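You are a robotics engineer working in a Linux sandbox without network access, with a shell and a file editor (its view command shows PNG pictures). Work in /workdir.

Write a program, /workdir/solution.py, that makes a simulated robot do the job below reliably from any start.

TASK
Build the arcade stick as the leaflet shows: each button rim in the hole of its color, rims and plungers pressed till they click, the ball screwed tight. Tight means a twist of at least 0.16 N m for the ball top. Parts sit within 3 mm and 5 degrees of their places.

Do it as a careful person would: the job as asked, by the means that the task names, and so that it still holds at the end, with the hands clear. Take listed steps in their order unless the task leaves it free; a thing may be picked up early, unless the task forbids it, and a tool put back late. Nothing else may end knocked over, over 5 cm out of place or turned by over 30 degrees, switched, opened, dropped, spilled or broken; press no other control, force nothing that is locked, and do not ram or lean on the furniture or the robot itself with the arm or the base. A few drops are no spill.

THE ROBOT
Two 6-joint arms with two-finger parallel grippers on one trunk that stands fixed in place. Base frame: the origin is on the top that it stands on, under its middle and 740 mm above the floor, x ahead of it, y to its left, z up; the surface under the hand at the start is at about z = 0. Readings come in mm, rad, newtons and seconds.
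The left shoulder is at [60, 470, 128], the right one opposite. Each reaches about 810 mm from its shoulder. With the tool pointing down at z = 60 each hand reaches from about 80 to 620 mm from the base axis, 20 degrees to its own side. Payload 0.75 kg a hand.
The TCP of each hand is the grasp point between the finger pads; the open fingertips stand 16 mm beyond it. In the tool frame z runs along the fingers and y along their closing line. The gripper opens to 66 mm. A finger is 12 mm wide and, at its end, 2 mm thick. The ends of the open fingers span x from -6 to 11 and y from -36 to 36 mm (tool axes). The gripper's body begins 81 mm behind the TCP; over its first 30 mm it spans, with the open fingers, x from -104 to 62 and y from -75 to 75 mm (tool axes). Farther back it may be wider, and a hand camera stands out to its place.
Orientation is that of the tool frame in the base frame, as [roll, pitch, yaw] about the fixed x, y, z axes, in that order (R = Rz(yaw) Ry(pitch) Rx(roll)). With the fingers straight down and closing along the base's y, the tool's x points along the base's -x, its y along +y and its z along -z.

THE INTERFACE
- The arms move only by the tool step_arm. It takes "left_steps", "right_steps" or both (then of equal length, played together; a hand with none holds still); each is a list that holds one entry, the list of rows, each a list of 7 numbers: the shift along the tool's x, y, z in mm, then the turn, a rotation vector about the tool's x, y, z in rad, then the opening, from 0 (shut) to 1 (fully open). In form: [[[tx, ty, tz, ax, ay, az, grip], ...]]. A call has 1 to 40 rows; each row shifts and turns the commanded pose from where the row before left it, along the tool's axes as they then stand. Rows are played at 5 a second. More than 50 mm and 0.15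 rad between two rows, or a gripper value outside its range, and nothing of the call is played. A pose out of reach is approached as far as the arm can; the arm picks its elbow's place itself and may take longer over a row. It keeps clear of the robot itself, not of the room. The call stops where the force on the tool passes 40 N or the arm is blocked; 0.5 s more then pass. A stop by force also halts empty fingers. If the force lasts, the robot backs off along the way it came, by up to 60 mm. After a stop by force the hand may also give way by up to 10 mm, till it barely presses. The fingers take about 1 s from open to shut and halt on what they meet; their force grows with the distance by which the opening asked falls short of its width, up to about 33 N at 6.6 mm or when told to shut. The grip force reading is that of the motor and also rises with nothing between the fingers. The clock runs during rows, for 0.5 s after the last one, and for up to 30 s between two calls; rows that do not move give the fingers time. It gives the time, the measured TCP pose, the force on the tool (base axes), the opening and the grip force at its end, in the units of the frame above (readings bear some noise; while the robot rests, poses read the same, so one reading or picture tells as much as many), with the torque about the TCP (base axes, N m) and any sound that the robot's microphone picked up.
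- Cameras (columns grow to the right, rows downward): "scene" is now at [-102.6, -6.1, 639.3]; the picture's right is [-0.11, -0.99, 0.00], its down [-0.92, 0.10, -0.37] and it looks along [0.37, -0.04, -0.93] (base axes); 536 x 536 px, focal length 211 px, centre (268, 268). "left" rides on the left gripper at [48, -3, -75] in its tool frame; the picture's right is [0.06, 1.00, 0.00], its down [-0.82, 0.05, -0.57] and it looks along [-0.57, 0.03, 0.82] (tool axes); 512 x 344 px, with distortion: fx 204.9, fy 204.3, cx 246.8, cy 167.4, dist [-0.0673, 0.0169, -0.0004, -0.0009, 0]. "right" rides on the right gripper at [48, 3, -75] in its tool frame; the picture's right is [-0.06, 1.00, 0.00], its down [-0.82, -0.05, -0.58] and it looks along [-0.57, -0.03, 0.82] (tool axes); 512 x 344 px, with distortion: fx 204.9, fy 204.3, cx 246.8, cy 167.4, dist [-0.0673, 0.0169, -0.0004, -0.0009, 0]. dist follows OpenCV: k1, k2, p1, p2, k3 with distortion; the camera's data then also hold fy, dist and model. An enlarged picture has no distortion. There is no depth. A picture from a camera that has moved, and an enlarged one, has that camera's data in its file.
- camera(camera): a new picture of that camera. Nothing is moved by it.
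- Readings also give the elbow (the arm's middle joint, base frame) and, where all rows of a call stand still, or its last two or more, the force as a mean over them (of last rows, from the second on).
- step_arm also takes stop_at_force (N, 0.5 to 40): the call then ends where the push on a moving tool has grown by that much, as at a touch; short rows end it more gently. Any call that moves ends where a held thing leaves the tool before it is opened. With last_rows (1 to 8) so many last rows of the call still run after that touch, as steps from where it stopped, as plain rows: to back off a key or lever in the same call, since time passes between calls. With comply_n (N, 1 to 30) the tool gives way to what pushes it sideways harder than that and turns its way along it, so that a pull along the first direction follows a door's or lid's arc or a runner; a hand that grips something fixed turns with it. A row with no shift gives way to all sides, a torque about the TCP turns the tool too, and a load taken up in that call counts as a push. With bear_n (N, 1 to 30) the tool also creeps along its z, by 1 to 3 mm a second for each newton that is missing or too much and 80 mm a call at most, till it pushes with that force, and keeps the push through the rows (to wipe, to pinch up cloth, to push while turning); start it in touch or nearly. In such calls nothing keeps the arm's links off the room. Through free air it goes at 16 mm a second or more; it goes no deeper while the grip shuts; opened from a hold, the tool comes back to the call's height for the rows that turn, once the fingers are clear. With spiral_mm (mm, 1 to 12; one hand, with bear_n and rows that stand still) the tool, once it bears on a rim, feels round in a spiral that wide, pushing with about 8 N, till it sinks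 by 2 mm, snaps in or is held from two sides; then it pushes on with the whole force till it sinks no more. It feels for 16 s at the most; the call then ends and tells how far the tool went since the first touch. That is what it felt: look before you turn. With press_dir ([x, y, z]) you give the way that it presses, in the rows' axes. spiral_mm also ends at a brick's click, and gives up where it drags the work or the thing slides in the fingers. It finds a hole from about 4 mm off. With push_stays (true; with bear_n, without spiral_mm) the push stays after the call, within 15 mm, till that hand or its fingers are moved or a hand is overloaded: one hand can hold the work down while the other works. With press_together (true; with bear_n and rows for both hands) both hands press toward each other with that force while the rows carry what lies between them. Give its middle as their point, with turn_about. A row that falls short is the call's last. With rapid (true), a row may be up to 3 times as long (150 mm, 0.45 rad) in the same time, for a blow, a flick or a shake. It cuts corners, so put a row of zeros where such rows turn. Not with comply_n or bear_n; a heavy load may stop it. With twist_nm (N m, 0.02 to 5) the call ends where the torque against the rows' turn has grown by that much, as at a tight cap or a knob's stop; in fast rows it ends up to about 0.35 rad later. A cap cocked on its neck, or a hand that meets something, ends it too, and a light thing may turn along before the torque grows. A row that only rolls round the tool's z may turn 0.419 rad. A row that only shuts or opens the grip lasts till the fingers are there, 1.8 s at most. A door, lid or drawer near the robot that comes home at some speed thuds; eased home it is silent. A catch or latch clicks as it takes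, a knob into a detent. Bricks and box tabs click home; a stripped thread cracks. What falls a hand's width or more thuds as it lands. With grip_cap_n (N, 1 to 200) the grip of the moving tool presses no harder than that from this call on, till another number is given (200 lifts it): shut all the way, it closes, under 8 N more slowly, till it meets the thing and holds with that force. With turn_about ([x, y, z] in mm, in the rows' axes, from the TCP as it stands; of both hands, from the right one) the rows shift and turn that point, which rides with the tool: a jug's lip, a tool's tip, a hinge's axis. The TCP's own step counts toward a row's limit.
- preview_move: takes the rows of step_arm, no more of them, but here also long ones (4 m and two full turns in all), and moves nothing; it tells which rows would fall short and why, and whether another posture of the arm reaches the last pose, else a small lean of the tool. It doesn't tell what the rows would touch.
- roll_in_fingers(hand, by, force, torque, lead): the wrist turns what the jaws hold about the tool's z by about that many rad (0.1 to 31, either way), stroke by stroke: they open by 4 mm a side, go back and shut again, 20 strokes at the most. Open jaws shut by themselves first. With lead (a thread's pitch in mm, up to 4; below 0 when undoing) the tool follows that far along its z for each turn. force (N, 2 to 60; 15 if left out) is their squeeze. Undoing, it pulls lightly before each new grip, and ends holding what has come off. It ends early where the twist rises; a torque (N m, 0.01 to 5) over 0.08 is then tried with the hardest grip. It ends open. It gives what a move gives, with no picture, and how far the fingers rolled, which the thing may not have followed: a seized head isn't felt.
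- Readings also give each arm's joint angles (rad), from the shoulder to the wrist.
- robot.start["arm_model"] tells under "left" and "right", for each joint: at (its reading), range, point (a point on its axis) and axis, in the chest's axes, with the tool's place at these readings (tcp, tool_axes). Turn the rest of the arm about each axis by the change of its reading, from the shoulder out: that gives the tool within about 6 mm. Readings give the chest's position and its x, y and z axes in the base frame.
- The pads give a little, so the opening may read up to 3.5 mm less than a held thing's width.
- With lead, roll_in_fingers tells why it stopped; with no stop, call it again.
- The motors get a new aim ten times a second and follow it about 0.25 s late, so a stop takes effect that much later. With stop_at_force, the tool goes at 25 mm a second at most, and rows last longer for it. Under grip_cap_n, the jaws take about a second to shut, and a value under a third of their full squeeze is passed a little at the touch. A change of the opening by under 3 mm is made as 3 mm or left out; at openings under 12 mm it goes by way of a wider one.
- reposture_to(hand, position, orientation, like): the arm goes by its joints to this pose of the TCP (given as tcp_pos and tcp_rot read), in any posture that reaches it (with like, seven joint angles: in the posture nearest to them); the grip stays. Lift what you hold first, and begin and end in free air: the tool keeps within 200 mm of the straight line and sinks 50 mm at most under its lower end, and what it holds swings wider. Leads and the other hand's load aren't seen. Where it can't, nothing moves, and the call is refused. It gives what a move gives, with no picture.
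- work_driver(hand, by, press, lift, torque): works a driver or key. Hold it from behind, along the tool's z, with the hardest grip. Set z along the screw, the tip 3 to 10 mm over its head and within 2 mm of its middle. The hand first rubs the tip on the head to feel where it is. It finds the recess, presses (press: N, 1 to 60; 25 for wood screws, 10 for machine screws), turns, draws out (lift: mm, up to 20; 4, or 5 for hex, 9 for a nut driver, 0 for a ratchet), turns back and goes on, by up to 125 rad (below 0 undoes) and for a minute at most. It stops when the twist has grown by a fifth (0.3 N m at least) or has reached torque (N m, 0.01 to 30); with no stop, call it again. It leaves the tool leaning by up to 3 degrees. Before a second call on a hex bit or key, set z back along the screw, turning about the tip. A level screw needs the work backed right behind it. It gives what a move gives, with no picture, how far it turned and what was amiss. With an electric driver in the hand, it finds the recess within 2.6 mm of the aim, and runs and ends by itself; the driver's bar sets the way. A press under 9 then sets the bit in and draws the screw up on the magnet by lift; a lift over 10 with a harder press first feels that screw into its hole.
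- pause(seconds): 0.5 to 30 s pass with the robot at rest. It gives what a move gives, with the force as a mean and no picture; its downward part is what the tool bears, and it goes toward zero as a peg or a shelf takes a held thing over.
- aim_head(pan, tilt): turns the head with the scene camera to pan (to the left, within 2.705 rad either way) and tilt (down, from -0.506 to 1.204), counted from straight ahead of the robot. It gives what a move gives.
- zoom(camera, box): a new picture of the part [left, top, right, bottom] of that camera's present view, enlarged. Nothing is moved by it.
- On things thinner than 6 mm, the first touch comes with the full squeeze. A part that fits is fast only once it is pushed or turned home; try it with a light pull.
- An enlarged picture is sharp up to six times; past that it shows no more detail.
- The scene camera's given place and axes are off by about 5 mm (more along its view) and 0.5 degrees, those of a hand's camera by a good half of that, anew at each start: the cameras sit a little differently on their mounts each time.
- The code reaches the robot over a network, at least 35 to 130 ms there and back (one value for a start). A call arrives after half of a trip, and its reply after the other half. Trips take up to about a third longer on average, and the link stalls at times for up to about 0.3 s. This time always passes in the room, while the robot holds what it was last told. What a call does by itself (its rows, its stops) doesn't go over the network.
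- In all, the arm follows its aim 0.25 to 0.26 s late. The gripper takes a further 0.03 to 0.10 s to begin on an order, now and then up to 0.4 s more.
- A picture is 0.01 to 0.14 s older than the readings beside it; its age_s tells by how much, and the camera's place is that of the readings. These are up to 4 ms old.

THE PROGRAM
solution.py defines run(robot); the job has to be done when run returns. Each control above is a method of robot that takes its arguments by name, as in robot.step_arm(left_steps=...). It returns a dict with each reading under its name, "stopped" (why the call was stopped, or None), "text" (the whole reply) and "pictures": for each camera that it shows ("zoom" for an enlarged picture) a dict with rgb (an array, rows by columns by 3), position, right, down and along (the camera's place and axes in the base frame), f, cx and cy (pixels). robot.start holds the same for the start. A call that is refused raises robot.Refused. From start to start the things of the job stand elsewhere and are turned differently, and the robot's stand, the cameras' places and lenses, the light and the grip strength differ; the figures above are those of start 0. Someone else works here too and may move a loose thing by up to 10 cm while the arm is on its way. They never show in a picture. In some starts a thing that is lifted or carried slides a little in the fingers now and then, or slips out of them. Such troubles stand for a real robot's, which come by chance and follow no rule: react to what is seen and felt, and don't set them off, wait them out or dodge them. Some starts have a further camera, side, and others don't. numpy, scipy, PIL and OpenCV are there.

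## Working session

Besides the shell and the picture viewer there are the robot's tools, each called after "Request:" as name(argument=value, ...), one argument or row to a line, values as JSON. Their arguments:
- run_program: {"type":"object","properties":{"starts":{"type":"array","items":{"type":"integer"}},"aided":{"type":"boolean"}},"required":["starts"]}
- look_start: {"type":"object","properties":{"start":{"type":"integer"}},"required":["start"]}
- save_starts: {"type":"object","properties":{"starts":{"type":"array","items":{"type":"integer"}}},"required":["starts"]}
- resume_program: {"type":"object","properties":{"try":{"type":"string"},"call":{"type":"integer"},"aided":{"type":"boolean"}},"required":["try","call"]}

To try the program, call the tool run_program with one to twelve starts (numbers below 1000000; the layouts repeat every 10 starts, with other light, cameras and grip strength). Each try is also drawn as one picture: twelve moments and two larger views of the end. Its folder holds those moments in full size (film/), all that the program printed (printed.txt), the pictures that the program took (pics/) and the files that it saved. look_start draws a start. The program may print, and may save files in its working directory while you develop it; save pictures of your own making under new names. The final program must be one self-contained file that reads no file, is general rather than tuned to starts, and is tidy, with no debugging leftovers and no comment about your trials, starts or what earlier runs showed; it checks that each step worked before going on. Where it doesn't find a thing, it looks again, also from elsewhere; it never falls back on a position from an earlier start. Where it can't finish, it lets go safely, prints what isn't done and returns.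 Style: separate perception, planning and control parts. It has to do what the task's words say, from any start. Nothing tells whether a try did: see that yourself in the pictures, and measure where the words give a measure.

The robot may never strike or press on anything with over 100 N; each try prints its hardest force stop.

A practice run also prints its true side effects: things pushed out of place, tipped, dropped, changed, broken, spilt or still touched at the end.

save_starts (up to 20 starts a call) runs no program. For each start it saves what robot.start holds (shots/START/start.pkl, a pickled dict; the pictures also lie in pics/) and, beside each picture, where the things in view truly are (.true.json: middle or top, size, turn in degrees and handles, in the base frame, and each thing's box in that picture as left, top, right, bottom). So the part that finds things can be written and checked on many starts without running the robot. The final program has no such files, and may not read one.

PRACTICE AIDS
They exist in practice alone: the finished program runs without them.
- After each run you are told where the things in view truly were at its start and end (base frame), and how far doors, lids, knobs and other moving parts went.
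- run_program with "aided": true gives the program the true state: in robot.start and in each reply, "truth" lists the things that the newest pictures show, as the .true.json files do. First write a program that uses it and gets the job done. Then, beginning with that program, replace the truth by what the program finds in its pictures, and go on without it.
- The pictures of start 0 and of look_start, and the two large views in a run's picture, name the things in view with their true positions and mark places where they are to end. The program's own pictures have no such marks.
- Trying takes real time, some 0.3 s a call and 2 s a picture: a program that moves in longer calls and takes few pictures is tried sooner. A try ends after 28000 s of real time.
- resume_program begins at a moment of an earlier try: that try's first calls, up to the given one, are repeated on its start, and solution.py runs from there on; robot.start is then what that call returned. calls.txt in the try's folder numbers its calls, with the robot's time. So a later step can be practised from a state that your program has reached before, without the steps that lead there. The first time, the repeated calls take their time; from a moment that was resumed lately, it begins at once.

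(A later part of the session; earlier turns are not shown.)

```bash
cd /workdir && ls && wc -l src/* && cat build.sh && cat src/a_head.py src/b_kit.py
```

```text
__pycache__
a.png
b.png
build.sh
c.png
cal.pkl
core.py
dev.py
devrun.py
ed.py
exp1.py
exp2.py
fit1.pkl
fit1.py
full.py
m0.png
m1.png
mk.py
montage.py
offl.py
old
pics
plot.py
runs
shots
solution.py
src
start0
summ.py
t_arm.py
t_ball.py
t_ball2.py
t_cal.py
t_cal2.py
t_cal3.py
t_case.py
t_col.py
t_fing.py
t_fing2.py
t_fric.py
t_fric2.py
t_fric3.py
t_id.py
t_id2.py
t_id3.py
t_id4.py
t_j.py
t_lab.py
t_leaf.py
t_leaf2.py
t_multi.py
t_plan.py
t_ring.py
t_shape.py
t_sv.py
t_sv2.py
t_tri.py
t_tri2.py
tile.py
tri.pkl
truth.py
   77 src/a_head.py
  118 src/b_kit.py
  221 src/c_view.py
  137 src/d_outline.py
  146 src/e_find.py
  192 src/f_bench.py
  141 src/k_arm.py
   71 src/l_room.py
  190 src/m_plan.py
  187 src/p_hand.py
  157 src/q_scout.py
  265 src/r_job.py
   11 src/z_run.py
 1913 total
#!/bin/bash
cd /workdir; cat src/[a-z]_*.py > core.py
"""Builds the arcade stick kit: rims, plungers, dust cover, sleeve and ball.

Lengths are in mm, angles in rad.  A pose is a 4 x 4 matrix.  The "world" is the base frame
as the case anchors it: each hand learns from its own pictures of the case how its true pose
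differs from its readings.  The file has four parts: the kit, perception, planning, control.
"""
from contextlib import suppress
from dataclasses import dataclass
from functools import lru_cache

import cv2
import numpy as np
from scipy.ndimage import grey_dilation, maximum_filter1d
from scipy.optimize import lsq_linear
from scipy.spatial.transform import Rotation

UP = np.array([0.0, 0.0, 1.0])


def unit(v):
    return np.asarray(v, float) / np.linalg.norm(v, axis=-1, keepdims=True)


def turn(vector):
    return cv2.Rodrigues(np.asarray(vector, float))[0]


def turn_vector(matrix):
    return Rotation.from_matrix(matrix).as_rotvec()


def turn_onto(axis, other):
    """The smallest turn that lays one unit vector on another."""
    normal = np.cross(axis, other)
    sine = np.linalg.norm(normal)
    return turn(normal * np.arctan2(sine, axis @ other) / max(sine, 1e-12))


def pose(position=(0, 0, 0), axes=np.eye(3)):
    result = np.eye(4)
    result[:3, :3], result[:3, 3] = axes, position
    return result


def inverse(frame):
    return pose(-frame[:3, :3].T @ frame[:3, 3], frame[:3, :3].T)


def apply(frame, points):
    return np.asarray(points, float) @ frame[:3, :3].T + frame[:3, 3]


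def nudge(frame, change):
    """The pose shifted by change[:3] and turned about its own origin by change[3:]."""
    return pose(frame[:3, 3] + change[:3], turn(change[3:]) @ frame[:3, :3])


def difference(frame, other):
    """The change that nudges the other pose onto this one."""
    return np.r_[frame[:3, 3] - other[:3, 3], turn_vector(frame[:3, :3] @ other[:3, :3].T)]


def wrap(angle):
    return (angle + np.pi) % (2 * np.pi) - np.pi


def heading(angle):
    return np.array([np.cos(angle), np.sin(angle), 0.0])


def azimuth(v):
    return float(np.arctan2(v[1], v[0]))


def read_tool(reply, side):
    axes = Rotation.from_euler("xyz", reply[side + "_tcp_rot"]).as_matrix()
    return pose(reply[side + "_tcp_pos"], axes)


def across(axis):
    """Two unit vectors at right angles to the axis and to each other; the first one is level."""
    first = unit(np.cross(UP, axis) if abs(axis[2]) < 0.999 else np.cross([0, 1, 0], axis))
    return first, np.cross(axis, first)


def along_axis(foot, axis=UP):
    """The pose of a round part from the middle of its foot and its axis."""
    return pose(foot, np.column_stack([*across(unit(axis)), unit(axis)]))


def circle(radius, height, count=48):
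    angles = np.linspace(0, 2 * np.pi, count, endpoint=False)
    return np.stack([radius * np.cos(angles), radius * np.sin(angles), 0 * angles + height], -1)


# ----------------------------------------------------------------------------------------------
# The kit.  The case's frame lies in the middle of its top, x toward the buttons, z up.
# ----------------------------------------------------------------------------------------------

CASE_TOP = 52.0
CASE_HALF = np.array([149.0, 91.0])
HOLES = {"teal": (112, 62), "pink": (68, 62), "green": (80, 8), "yellow": (32, 12),
         "red": (-16, 2), "purple": (76, -42), "orange": (28, -38), "blue": (-20, -48)}
SMALL = ("teal", "pink")
SHAFT, SHAFT_TOP = np.array([-96.0, -18.0, 0.0]), 42.0
# Hue in degrees and saturation of the colors.
TINTS = {"teal": (174, 0.75), "pink": (341, 0.42), "green": (117, 0.7), "yellow": (49, 0.87),
         "red": (2, 0.85), "purple": (277, 0.68), "orange": (26, 0.9), "blue": (216, 0.78),
         "white": (40, 0.05)}
# The white circles printed on the top: middle, radius, width of the line.
CIRCLES = [(xy, 19.0 if name in SMALL else 22.0, 1.2) for name, xy in HOLES.items()]
CIRCLES.append((SHAFT[:2], 33.5, 5.0))
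# The leaflet is a wedge; its frame lies in the middle of its front foot, x away from the reader.
LEAFLET_HALF, LEAFLET_DEPTH, LEAFLET_TOP = 210.0, 220.0, np.array([132.0, 270.0])
UPWARD, OUTWARD, DOWNWARD = (0, 1), (1, 0), (0, -1)


@dataclass(eq=False)
class Kind:
    """A sort of part.  All are round; their frame lies in the middle of the foot."""
    name: str
    color: str
    pieces: list             # convex pieces, each by the (radius, height) of its corners
    creases: list            # edges inside the silhouette: radius, height, the way they face
    hold: float              # the fingertips stay this far above the foot
    band: float = None       # the height of a grey band
    either_way: bool = False

    def __post_init__(self):
        corners = [corner for piece in self.pieces for corner in piece]
        self.radius, self.height = np.max(corners, axis=0)
        self.points = np.concatenate([circle(r, h, 24) for r, h in corners])
        self.middle = UP * self.height / 2


def rim_kind(color):
    r = 14.5 if color in SMALL else 17.5
    flange, body = [(r, 16), (r, 23), (r - 1, 24)], [(r - 5.1, 0), (r - 3.1, 2.7), (r - 3.1, 16)]
    creases = [(r - 1, 24, UPWARD), (r - 4, 24, UPWARD), (r - 5.1, 0, DOWNWARD)]
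    return Kind(color + " rim", color, [flange, body], creases, hold=17.0)


def plunger_kind(color, r):
    body = [(r - 1.1, 0), (r, 2), (r, 20), (r - 1.3, 22)]
    creases = [(r, 2.2, OUTWARD), (r, 5.8, OUTWARD)]
    return Kind(color + " plunger", color, [body], creases, hold=12.0, band=4.0)


RIMS = {color: rim_kind(color) for color in HOLES}
BLACK, WHITE = plunger_kind("black", 8.8), plunger_kind("white", 11.95)
COVER = Kind("dust cover", "black", [[(18.9, 0), (18.9, 3.5)]], [], hold=-1.2, either_way=True)
SLEEVE = Kind("sleeve", "red", [[(7.45, 0), (7.45, 28)]], [(5.9, 28, UPWARD), (5.9, 0, DOWNWARD)],
              hold=13.0, either_way=True)
BALL_CENTRE = 15.1
BALL = Kind("ball", "red", [[(17.5 * np.sin(a), BALL_CENTRE - 17.5 * np.cos(a))
                             for a in np.linspace(0.53, np.pi, 21)]], [], hold=6.0)
KINDS = [*RIMS.values(), BLACK, WHITE, COVER, SLEEVE, BALL]


@dataclass(eq=False)
class Step:
    """A step of the leaflet: a kind of part, and where in the case's frame its foot is to end."""
    kind: Kind
    where: str
    seat: np.ndarray
    entry: float             # this far above its seat, the foot meets what takes it
    drop: float              # the fingers bring it down to this far above its seat

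    def __str__(self):
        return f"{self.kind.name} {self.where}"


STEPS = [Step(RIMS[color], "in its hole", np.r_[xy, -16.0], 16, 2.5) for color, xy in HOLES.items()]
STEPS += [Step(BLACK if color in SMALL else WHITE, f"in the {color} rim", np.r_[xy, -7.0], 15, 5.5)
          for color, xy in HOLES.items()]
STEPS += [Step(kind, "on the shaft", SHAFT + UP * height, SHAFT_TOP - height, drop)
          for kind, height, drop in ((COVER, 0.0, 3), (SLEEVE, 3.5, 2), (BALL, 32.5, 6.8))]
TWIST = 0.38   # N m at the wrist: well over the 0.16 that the ball needs, with the joint's friction


@dataclass(eq=False)
class Part:
    kind: Kind
    frame: np.ndarray

    @property
    def points(self):
        return apply(self.frame, self.kind.points)

    @property
    def middle(self):
        return apply(self.frame, self.kind.middle)

    def flipped(self):
        return Part(self.kind, self.frame @ pose(2 * self.kind.middle, np.diag([1.0, -1, -1])))
```

```bash
cd /workdir && cat src/k_arm.py src/l_room.py
```

```text
# ----------------------------------------------------------------------------------------------
# Planning
# ----------------------------------------------------------------------------------------------

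def facing(yaw, lean=0.0):
    """Tool axes: fingers down, the camera looking toward yaw; lean tips the fingers that way."""
    return turn(UP * yaw) @ turn([0, -lean, 0]) @ np.diag([-1.0, 1, -1])


def tools_at(point, local, yaws, leans):
    """For all these yaws and leans, the poses that put a point of the tool's frame on a point."""
    turned = [facing(yaw, lean) for lean in leans for yaw in yaws]
    return np.array([pose(point - axes @ local, axes) for axes in turned])


def raised(tools, height):
    return pose(UP * height) @ tools


def angle_about(axis, first, second):
    return np.arctan2(np.sum(np.cross(first, second) * axis, -1), np.sum(first * second, -1))


class Arm:
    """An arm's geometry, and how its true pose differs from its readings.

    The errors are six joint offsets, the camera's shift and turn, the base's shift and tilt."""

    SPREAD = np.r_[[0.03] * 3, [0.06] * 3, [3.5] * 3, [0.006] * 3, 15, 15, 1, [0.005] * 2]

    def __init__(self, start, side):
        model = start["arm_model"][side]
        joints = np.array([*(model["point"][k] for k in (1, 3, 5)), model["tcp"]])
        self.links = np.linalg.norm(np.diff(joints, axis=0), axis=1)
        self.shoulder = joints[0] + start["chest position"]
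        self.mount = inverse(read_tool(start, side)) @ View(start["pictures"][side]).camera
        self.errors = np.zeros(len(self.SPREAD))

    @property
    def base(self):
        return nudge(pose(self.shoulder), np.r_[self.errors[12:], 0]) @ pose(-self.shoulder)

    @property
    def foot(self):
        return apply(self.base, self.shoulder) * [1, 1, 0]

    def joints(self, tools):
        """A point on each of the six joints' axes, and their directions, with the elbow up."""
        upper, fore, hand = self.links
        along = tools[..., :3, 2]
        wrist = tools[..., :3, 3] - hand * along
        span = wrist - self.shoulder
        stretch = np.linalg.norm(span, axis=-1, keepdims=True)
        out = unit(span * [1, 1, 0])
        rise = np.arcsin(span[..., 2:] / stretch) + np.arccos(
            np.clip((upper ** 2 + stretch ** 2 - fore ** 2) / (2 * upper * stretch), -1, 1))
        elbow = self.shoulder + upper * (np.cos(rise) * out + np.sin(rise) * UP)
        normal, forearm = np.cross(UP, out), unit(wrist - elbow)
        return ([self.shoulder, self.shoulder, elbow, wrist, wrist, wrist],
                [UP, normal, normal, forearm, unit(np.cross(forearm, along)), along])

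    def bends(self, tools):
        """Stretch, forearm roll, wrist pitch and wrist roll at these true poses."""
        tools = inverse(self.base) @ tools
        pivots, (_, normal, _, forearm, hinge, along) = self.joints(tools)
        return (np.linalg.norm(pivots[3] - self.shoulder, axis=-1),
                angle_about(forearm, normal, hinge), angle_about(hinge, forearm, along),
                angle_about(along, hinge, tools[..., :3, 1]))

    def usage(self, tools):
        """How near these poses bring a joint to its end: 0 when far from it, 1 when just short."""
        stretch, twist, pitch, roll = self.bends(tools)
        return np.max([0 * roll, (stretch - 500) / 88, (240 - stretch) / 75, (0.65 - pitch) / 0.37,
                       (pitch - 1.75) / 0.3, (abs(twist) - 0.7) / 1.2, (abs(roll) - 2.45) / 0.4],
                      axis=0)

    def strain(self, tools):
        used = self.usage(tools)
        return np.where(used < 1, 3 * used ** 2, BARRED)

    def offset(self, tool, offsets):
        for pivot, axis, angle in reversed(list(zip(*self.joints(tool), offsets))):
            spin = turn(axis * angle)
            tool = pose(pivot - spin @ pivot, spin) @ tool
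        return tool

    def slopes(self, tool, point):
        """How the turn of each joint shifts a point that rides with the tool, and turns it."""
        return np.transpose([np.r_[np.cross(axis, point - pivot), axis]
                             for pivot, axis in zip(*self.joints(tool))])

    def joint_motion(self, first, last):
        """How far each joint turns between two poses that lie close together."""
        change = difference(last, first)
        midway = nudge(first, change / 2)
        return np.linalg.lstsq(self.slopes(midway, midway[:3, 3]), change, rcond=1e-5)[0]

    def over(self, goal, height):
        """A pose above the goal and a little inward, so that shoulder and elbow only sink to it."""
        inward = unit((self.shoulder - goal[:3, 3]) * [1, 1, 0])
        return pose(height * (UP + 0.12 * inward)) @ goal

    def onward(self, tool, goal, swing):
        """The pose nearest to the goal with shoulder and elbow not rising, and the base going on
        with its swing.  The wrist makes up for them, unless that would lean the hand much."""
        weights = np.array([6, 6, 1, 90, 90, 30])
        ways, whole = np.r_[swing, 1, 1, 0, 0, 0], self.joint_motion(tool, goal)
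        fit = lsq_linear(weights[:, None] * self.slopes(goal, apply(goal, [0, 0, 22])), np.zeros(6),
                         (np.where(ways > 0.5, -whole, -np.inf), np.where(ways < -0.5, -whole, np.inf)),
                         method="bvls")
        return self.offset(goal, fit.x) if np.linalg.norm(fit.fun) < 2.6 else goal

    def lags(self, reading, ways):
        """How far the soft joints stay behind their aims, when they move these ways (-1 to 1)."""
        reach = np.linalg.norm((self.joints(reading)[0][3] - self.shoulder)[:2])
        sag = np.array([0, 0.58 - reach / 245, -0.42, 0, 0, 0])
        friction = np.array([0.17, 0.05 + reach / 400, 0.42, 0.15, 0.22, 0.15])
        return np.radians(sag + ways * friction)

    def true(self, reading):
        return self.base @ self.offset(reading, self.errors[:6])

    def reading_for(self, tool):
        return self.offset(inverse(self.base) @ tool, -self.errors[:6])

    def camera(self, tool):
        return tool @ pose(self.errors[6:9], turn(self.errors[9:12])) @ self.mount

    def calibrate(self, case, sightings):
        """Fits the errors to sightings of the case's circles; gives each one's typical miss."""
        def misses(errors):
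            self.errors = errors
            return [circle_misses(inverse(case) @ self.camera(self.true(reading)), rays, owners)
                    for reading, rays, owners in sightings]

        for soft in (20.0, 2.0, 0.3):
            self.errors = robust_fit(lambda errors: np.concatenate(misses(errors)), self.errors,
                                     self.SPREAD, soft, 1.8)
        return [float(np.median(np.abs(each))) for each in misses(self.errors)]


PINCH = np.array([4.0, 0.0, 12.0])   # where the ends of the pads hold a part, in the tool's frame
TIPS = np.array([4.0, 0.0, 16.0])


def box_points(low, high, step):
    spans = [np.linspace(a, b, int((b - a) / step) + 2) for a, b in zip(low, high)]
    return np.stack(np.meshgrid(*spans), -1).reshape(-1, 3)


def finger_points(gap):
    """Points on the fingers when they stand this far apart, in the tool's frame."""
    points = []
    for back in (0, 4, 8, 14, 20, 28, 36, 46, 58, 70, 85):
        near, far = 9 + 0.19 * back, -1 - 0.38 * back
        thick, thin = 2 + min(0.47 * back, 26), 2 + 0.11 * back
        for x, y in ((near, 0), (near, thick), (far, thin), ((near + far) / 2, (thick + thin) / 2)):
            points += [(x, sign * (gap / 2 + y), 16 - back) for sign in (-1, 1)]
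    return np.array(points)


BODY_POINTS = np.vstack([box_points((-45, -75, -125), (40, 75, -81), 28),
                         box_points((-104, -25, -111), (-60, 25, -81), 28),
                         box_points((-115, -25, -160), (-115, 25, -111), 28),
                         box_points((-35, -35, -235), (35, 35, -160), 45),
                         [(x, y, z) for x, z in ((65, -63), (78, -82), (48, -75), (60, -120))
                          for y in (-24, 0, 24)]])


CLOSE = ((2, -2), (4, -2), (8, -2))
CLEAR = ((6, 4), (16, 9), (30, 20))
WIDE = ((8, 12), (20, 24), (34, 34))


def glide(first, last, step=30.0, long_way=False):
    """Poses on the straight way to the last one, turning about the vertical as asked."""
    spin = wrap(azimuth(last[:3, 1]) - azimuth(first[:3, 1]))
    spin -= long_way * np.copysign(2 * np.pi, spin)
    tip = turn_vector(first[:3, :3].T @ turn(-UP * spin) @ last[:3, :3])
    shift = last[:3, 3] - first[:3, 3]
    count = int(max(np.linalg.norm(shift) / step, np.linalg.norm([spin, *tip]) / 0.115)) + 1
    return [pose(first[:3, 3] + share * shift,
                 turn(UP * spin * share) @ first[:3, :3] @ turn(tip * share))
            for share in np.arange(1, count + 1) / count]


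def plan_route(arm, room, local, first, last):
    """The cheapest of several ways between two poses, or None if the joints allow none."""
    inward = -np.sign(arm.foot[1])
    lowest = max(first[2, 3], last[2, 3])
    ways = [([first, last], False)]
    for height in [lowest] + [z for z in (110, 140, 175, 220) if z > lowest + 10]:
        start, end = (raised(tool, height - tool[2, 3]) for tool in (first, last))
        ways += [([first, start, end, last], long_way) for long_way in (False, True)]
        for bearing in (0.3, 0.8):
            place = arm.foot + 310 * heading(inward * bearing) + UP * height
            via = pose(place, facing(inward * bearing))
            ways += [([first, start, via, end, last], False), ([first, via, last], False)]
    best = (np.inf, None)
    for corners, long_way in ways:
        route = []
        for a, b in zip(corners, corners[1:]):
            if np.abs(a - b).max() > 1e-6:
                route += glide(a, b, long_way=long_way and a is corners[1]) + [b]
        tools = np.array(route or [last])
        used = arm.usage(tools)
        if used.max() < max(1.05, arm.usage(first) + 0.02):
            cost = np.sum(0.6 * used ** 2 + room.crowding(tools, local, WIDE) + 0.3)
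            best = min(best, (cost, tools), key=lambda way: way[0])
    return best[1]
```

```bash
cd /workdir && cat src/m_plan.py
```

```text
YAWS = np.arange(24) * np.pi / 12
LEANS = np.radians(np.arange(-172.5, 181, 7.5))
HOVER = 52.0
BALL_GRIP = np.array([0.0, 0.0, 7.0])
OPEN_HAND = np.vstack([BODY_POINTS, finger_points(66)])


def in_sight(distance):
    """A point of the tool's frame that the camera sees well, at this distance."""
    return np.array([48, 0, -75]) + distance * np.array([-0.24, 0, 0.97])


def calibration_poses(arm, room, case, count):
    """Poses that look at the case from postures as unlike as can be, in order of wrist roll."""
    tools = np.concatenate([tools_at(case[:3, 3], in_sight(distance), YAWS,
                                     (-0.5, -0.25, 0.05, 0.35, 0.6)) for distance in (190, 260)])
    tools = tools[arm.strain(tools) + room.crowding(tools, OPEN_HAND, ((38, 35),)) < 2.5]
    if len(tools) < count:
        return tools
    traits = np.column_stack(arm.bends(tools)) / [110, 0.4, 0.4, 1.2]
    chosen = [int(np.argmax(traits[:, 3]))]
    while len(chosen) < count:
        apart = np.linalg.norm(traits[:, None] - traits[chosen], axis=2).min(axis=1)
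        chosen.append(int(np.argmax(apart)))
    return tools[sorted(chosen, key=lambda k: traits[k, 3])]


def search_points(bench):
    """A coarse grid over the table and the case's top, where parts may lie."""
    points = PLACES[110:440:15, 130:680:15].reshape(-1, 3)
    return points + UP * (10 + CASE_TOP * bench.on_case(points))[:, None]


def lookouts(arm, lens, room, blinds, points):
    """Poses to search from, and for each one the points that its camera has a good view of."""
    spots = [np.array([x, y, 10.0]) for x in range(40, 601, 70) for y in range(-480, 481, 80)]
    tools = np.concatenate([tools_at(spot, in_sight(255), YAWS[::3], (-0.15, 0.25))
                            for spot in spots if np.linalg.norm(spot - arm.foot) < 620])
    tools = tools[arm.strain(tools) < 2.2]
    tools = tools[room.crowding(tools, OPEN_HAND, ((36, 35),)) == 0]
    corners = points[:, None] + circle(26, 0, 6)
    sights = []
    for tool in tools:
        lens.camera = arm.camera(tool)
        rays = lens.camera[:3, 3] - points
        clear = [blinds.gaps(points + share * rays, 0) > 0 for share in (0.06, 0.15, 0.4)]
        sights.append(lens.sees(lens.project(corners)).all(axis=1) & np.all(clear, axis=0)
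                      & (unit(rays)[:, 2] > 0.7))
    return tools, np.array(sights).reshape(len(tools), len(points))


@lru_cache(None)
def grips(kind):
    """Poses of the tool in a part's frame, by lean and yaw.

    An upright hand holds the ball on the wrist's axis, so that it can turn it."""
    if kind is BALL:
        return np.array([tools_at(UP * BALL_CENTRE, [3, 0, 9] if lean else BALL_GRIP, YAWS, [lean])
                         for lean in LEANS])
    rows = []
    for lean in LEANS:
        corner = 4 * abs(np.cos(lean)) + 5 * abs(np.sin(lean))
        height = kind.hold + corner if abs(lean) < 1.8 else kind.height - 10 - corner
        rows.append(tools_at(UP * height, PINCH, YAWS, [lean]))
    return np.array(rows)


def opening_for(kind, spare=16):
    return 2 * kind.radius + spare


@dataclass
class Move:
    """One arm takes a part with one of its grips, and brings it to a goal with another yaw."""
    part: Part
    arm: Arm
    pick: np.ndarray
    place: np.ndarray
    goal: Part
    final: bool
    cost: float


class Planner:
    """Weighs the ways of taking hold of a part: by the joints' strain, the room around, the lean
    of the hand, and how low that brings its camera."""

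    STOPOVER = 9.0

    def __init__(self, arms, bench, without=None):
        self.arms, self.bench = arms, bench
        self.room = bench.room([arm.foot for arm in arms], without)
        self.clutter = bench.clutter()

    def costs(self, arm, tools, gap, hover=HOVER):
        costs = np.full(tools.shape[:-2], BARRED)
        usable = (tools[..., 2, 2] < -0.5) & (abs(tools[..., 2, 1]) < 0.14)
        costs[usable] = np.maximum(arm.strain(tools[usable]),
                                   arm.strain(raised(tools[usable], hover)))
        usable = costs < BARRED
        if usable.any():
            tools = tools[usable]
            for local, margins in ((finger_points(gap), CLOSE), (BODY_POINTS, CLEAR)):
                costs[usable] += self.room.crowding(tools, local, margins)
                costs[usable] += np.minimum(self.clutter.crowding(tools, local, margins) / 2, 10)
            costs[usable] += 11.5 * (1 + tools[:, 2, 2]) + 12 * ramp(-tools[:, 2, 0], 0.55, 0.87)
        return costs

    def grip_costs(self, part, spare=16, hover=HOVER):
        """The cost of each grip of a part, by arm, lean and yaw."""
        tools, gap = part.frame @ grips(part.kind), opening_for(part.kind, spare)
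        return np.array([self.costs(arm, tools, gap, hover) for arm in self.arms])

    def stopovers(self, part, goal):
        """Ways of setting a part down on the table in between, each with a cost of its detour."""
        def detour(spot):
            return (np.linalg.norm(spot - part.middle) + np.linalg.norm(spot - goal.middle)) / 250

        poses = stances(part.kind, 0.0)[:1]
        if part.frame[2, 2] < 0.9 and part.kind is not BALL:
            poses += [Part(part.kind, along_axis(UP * part.kind.radius, heading(yaw)))
                      for yaw in YAWS[::3]]
        return [(Part(part.kind, pose(spot) @ each.frame), self.STOPOVER + detour(spot))
                for spot in sorted(self.bench.free_spots(), key=detour)[:90] for each in poses]

    def next_move(self, part, step):
        """The first move of the cheapest chain that brings the part to the step's place."""
        goal = self.bench.seated(step, step.drop)
        ways = [part, part.flipped()] if part.kind.either_way and part.frame[2, 2] < 0.5 else [part]
        starts = np.array([self.grip_costs(way) for way in ways])
        first = starts.min(axis=(0, 3))
        stops, tolls = [goal], np.zeros(1)
        tables = [self.grip_costs(goal, 8, step.entry - step.drop + 40)]
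        if part.kind is BALL:
            tables[0][:, LEANS != 0] = BARRED
        if (first + tables[0].min(axis=2)).min() > first.min() + self.STOPOVER + 4:
            more = self.stopovers(part, goal)
            stops, tolls = stops + [stop for stop, _ in more], np.array([0] + [t for _, t in more])
            tables += [self.grip_costs(stop) for stop in stops[1:]]
        best = np.array(tables).min(axis=3)
        onward = np.r_[0, np.full(len(stops) - 1, np.inf)]
        for _ in range(3):
            after = (best + onward[:, None, None]).min(axis=0)
            onward[1:] = tolls[1:] + (best[1:] + after).min(axis=(1, 2), initial=np.inf)
        totals = first + best + onward[:, None, None]
        if totals.min() >= BARRED:
            return None
        stop, arm, lean = np.unravel_index(np.argmin(totals), totals.shape)
        way, yaw = np.unravel_index(np.argmin(starts[:, arm, lean]), (len(ways), len(YAWS)))
        pick = ways[way].frame @ grips(part.kind)[lean, yaw]
        places = stops[stop].frame @ grips(part.kind)[lean]
        rolls = self.arms[arm].bends(np.array([pick, *places]))[3]
        handy = -1.5 if part.kind is BALL and stop == 0 else rolls[0]
        place = places[np.argmin(tables[stop][arm, lean] + 0.2 * abs(rolls[1:] - handy))]
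        part.frame = ways[way].frame
        return Move(part, self.arms[arm], pick, place, stops[stop], stop == 0, totals.min())

    def putting_down(self, arm, held, tool):
        """A move that sets a held part on the table nearby, upright if the grip allows it."""
        part, options = Part(held.kind, tool @ held.frame), []
        for stop, toll in self.stopovers(part, part):
            tools = np.array([stop.frame @ pose(axes=turn(UP * yaw)) for yaw in YAWS])
            tools = tools @ inverse(held.frame)
            costs = self.costs(arm, tools, opening_for(held.kind)) + toll - 5 * stop.frame[2, 2]
            options.append(Move(part, arm, tool, tools[np.argmin(costs)], stop, False, costs.min()))
        return min((move for move in options if move.cost < BARRED), key=lambda move: move.cost,
                   default=None)

    def roll_range(self, arm, tool, gap):
        """The least and the greatest angle to which the wrist can roll from this pose."""
        now = arm.bends(tool)[3]
        ends = []
        for end in (-2.5, 2.5):
            angles = np.linspace(now, end, 30)
            tools = np.array([tool @ pose(axes=turn(UP * (angle - now))) for angle in angles])
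            free = np.cumprod(self.costs(arm, tools, gap, 20) < BARRED).sum()
            ends.append(angles[max(free - 1, 0)])
        return ends

    def fingertip_press(self, top, gap, last_arm, near):
        """The arm and the pose in which its fingertips, this far apart, press best on a point."""
        tools = np.concatenate([tools_at(top, TIPS + [4 * np.clip(lean / 0.15, -1, 1), 0, 0], YAWS,
                                         [lean]) for lean in LEANS[abs(LEANS) < 0.7]])
        costs = [self.costs(arm, tools, gap, 30) + 2 * arm.strain(tools)
                 + (0.5 * abs(arm.bends(tools)[3] - arm.bends(near)[3]) if arm is last_arm else 4)
                 for arm in self.arms]
        arm, k = np.unravel_index(np.argmin(costs), np.shape(costs))
        return (self.arms[arm], tools[k]) if np.min(costs) < BARRED else (None, None)
```

```bash
cd /workdir && cat src/p_hand.py
```

```text
# ----------------------------------------------------------------------------------------------
# Control
# ----------------------------------------------------------------------------------------------

class Trouble(Exception):
    """A step did not work."""


class CaseLost(Trouble):
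    """The case is not where it was."""


class Hand:
    """Moves one arm to true poses, and takes pictures with its camera."""

    SPAN = 66.0

    def __init__(self, robot, side):
        self.robot, self.side = robot, side
        self.arm = Arm(robot.start, side)
        self.lens = View(robot.start["pictures"][side])
        self.hide_fingers(self.lens, read_tool(robot.start, side), self.SPAN)
        self.gap, self.snaps = self.SPAN, 0
        self.note(robot.start)
        self.command, self.adrift = self.reading, True
        self.ways = np.zeros(6)   # the way in which each joint is being led
        self.trim = np.zeros(6)   # by how much more each joint lags than the arm's model tells
        self.held = None          # the part in the fingers, in the tool's frame

    def note(self, reply):
        self.reply = reply
        self.reading = read_tool(reply, self.side)
        self.width = reply[self.side + "_gripper_width"]
        self.force = np.array(reply[self.side + "_ft_force"], float)
        self.angles = list(reply[self.side + "_joint angles"])
        self.twist = -self.reading[:3, 2] @ reply[self.side + "_ft_torque"]
        self.listen(reply)

    def listen(self, reply):
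        self.snaps += "snap" in reply["text"].partition("heard")[2]

    @property
    def tool(self):
        return self.arm.true(self.reading)

    @property
    def load(self):
        return Part(self.held.kind, self.tool @ self.held.frame)

    def carrying(self, goal, near):
        """The pose, near the given one, that brings the held part to the goal."""
        axes = turn_onto(near[:3, :3] @ self.held.frame[:3, 2], goal.frame[:3, 2]) @ near[:3, :3]
        return pose(goal.frame[:3, 3] - axes @ self.held.frame[:3, 3], axes)

    def play(self, aims, **options):
        """Leads the command through these poses; tells if it got to the end."""
        for at in range(0, len(aims), 40):
            rows = []
            for aim in aims[at:at + 40]:
                step, self.command = inverse(self.command) @ aim, aim
                rows.append([*step[:3, 3].tolist(), *turn_vector(step[:3, :3]).tolist(),
                             self.gap / self.SPAN])
            self.note(self.robot.step_arm(**{self.side + "_steps": [rows]}, **options))
            if self.reply["stopped"] or "short by" in self.reply["text"]:
                self.lose_track()
                return False
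        return True

    def lose_track(self):
        self.command, self.adrift, self.trim = self.reading, True, np.zeros(6)

    def anchor(self):
        """In free air: makes the robot's commanded pose and the one kept here the same again."""
        if self.adrift:
            angles = Rotation.from_matrix(self.command[:3, :3]).as_euler("xyz")
            with suppress(self.robot.Refused):
                self.note(self.robot.reposture_to(
                    hand=self.side, position=self.command[:3, 3].tolist(),
                    orientation=angles.tolist(), like=self.angles))
                self.adrift = False

    def command_for(self, reading):
        return self.arm.offset(reading, self.arm.lags(reading, self.ways) + self.trim)

    def lead(self, tools, bias=0):
        """Leads the joints through these poses, each by as much as it will lag.

        Joints that turn back first take up their slack.  A bias keeps one leaning that way."""
        last, aims = self.reading, [self.command]
        for k, tool in enumerate(tools):
            reading, before = self.arm.reading_for(tool), self.ways
            self.ways = np.clip(before + bias + self.arm.joint_motion(last, reading) / 0.001, -1, 1)
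            turned = np.abs(self.ways - before) > 0.9
            self.trim = self.trim * ~turned
            for each in [last] * int(k == 0 and turned[:3].any()) + [reading]:
                aims += glide(aims[-1], self.command_for(each), 45)
            last = reading
        return self.play(aims[1:])

    def follow(self, tools):
        self.trim = np.zeros(6)
        return self.lead(tools)

    def creep(self, goal, touching=False):
        """One short move.  What the arm falls short by goes into the trim for the next one."""
        aim = self.arm.onward(self.reading, self.arm.reading_for(goal), self.ways[0])
        bias = 100 * self.ways if touching else np.array([0, 2, 2, 0, 0, 0])
        if not self.lead(glide(self.tool, self.arm.true(aim), 7), bias):
            return False
        gains = np.array([0.3, 0.3, 1, 0.2, 0.2, 0.2]) if touching else 0.6
        short = gains * difference(aim, self.reading)
        self.trim = self.trim + self.arm.joint_motion(self.reading, nudge(self.reading, short))
        return True

    def approach(self, goal, heights):
        """Comes down to the goal in stages, each of which makes the next one more exact."""
        for height in heights:
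            if not self.creep(self.arm.over(goal, height)):
                raise Trouble("the hand was stopped on its way down")

    def sink(self, goal, give, stride=2.5):
        """Goes down in small steps: to the goal, till something snaps, till the force is at its
        limit, or till the command lies by `give` beyond what holds the hand up.  Gives the rest."""
        beyond, snaps = 0.0, self.snaps
        for _ in range(45):
            rest = self.tool[2, 3] - goal[2, 3]
            if rest < 0.7 or self.snaps > snaps or beyond > give:
                break
            aim = raised(goal, max(rest - stride, 0))
            if not self.creep(aim, touching=beyond > 2):
                break
            beyond = max(beyond + self.tool[2, 3] - aim[2, 3] - 0.3, 0)
        return self.tool[2, 3] - goal[2, 3]

    def relax(self):
        """Takes the push off what the hand touches, and lets the joints' friction hold it."""
        self.ways, self.trim = np.zeros(6), np.zeros(6)
        if not self.adrift:
            self.play(glide(self.command, self.command_for(self.reading), 20))

    def rise(self, height):
        return self.follow(glide(self.tool, raised(self.tool, height), 10))

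    def set_gap(self, gap, relax=True):
        if relax:
            self.relax()
        self.gap = float(np.clip(gap, 0, self.SPAN))
        self.play([self.command])

    def holds(self, kind):
        return abs(self.width - 2 * kind.radius + 2) < 3.5

    def roll(self, by, pace=0.4, **options):
        """Turns the wrist alone; tells if it got to the end."""
        angles = np.linspace(0, by, int(abs(by) / pace) + 2)[1:]
        return self.play([self.command @ pose(axes=turn(UP * a)) for a in angles], **options)

    def tighten(self):
        """Turns on in small steps; tells if the twist is reached and stays."""
        for _ in range(30):
            before = self.twist
            self.roll(0.04 if before < TWIST else 0.01)
            if min(before, self.twist) > TWIST:
                return True
        return False

    @staticmethod
    def hide_fingers(view, tool, gap):
        points = finger_points(gap)
        for finger in (points[points[:, 1] > 0], points[points[:, 1] < 0]):
            view.hidden |= view.mask(view.silhouette(apply(tool, finger)), view.focal[0] / 80)

    def look(self, points=None):
        """An enlarged picture that takes in these points, or the whole view."""
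        self.lens.camera = self.arm.camera(self.tool)
        reply = self.robot.zoom(camera=self.side, box=box_around(self.lens, points))
        self.listen(reply)
        view = View(reply["pictures"]["zoom"])
        view.reading = view.camera @ inverse(self.arm.mount)
        view.camera = self.arm.camera(self.arm.true(view.reading))
        self.hide_fingers(view, self.arm.true(view.reading), max(self.width, 0.1))
        return view

    def look_at(self, point, radius):
        return self.look(point + radius * np.vstack([np.eye(3), -np.eye(3)]))
```

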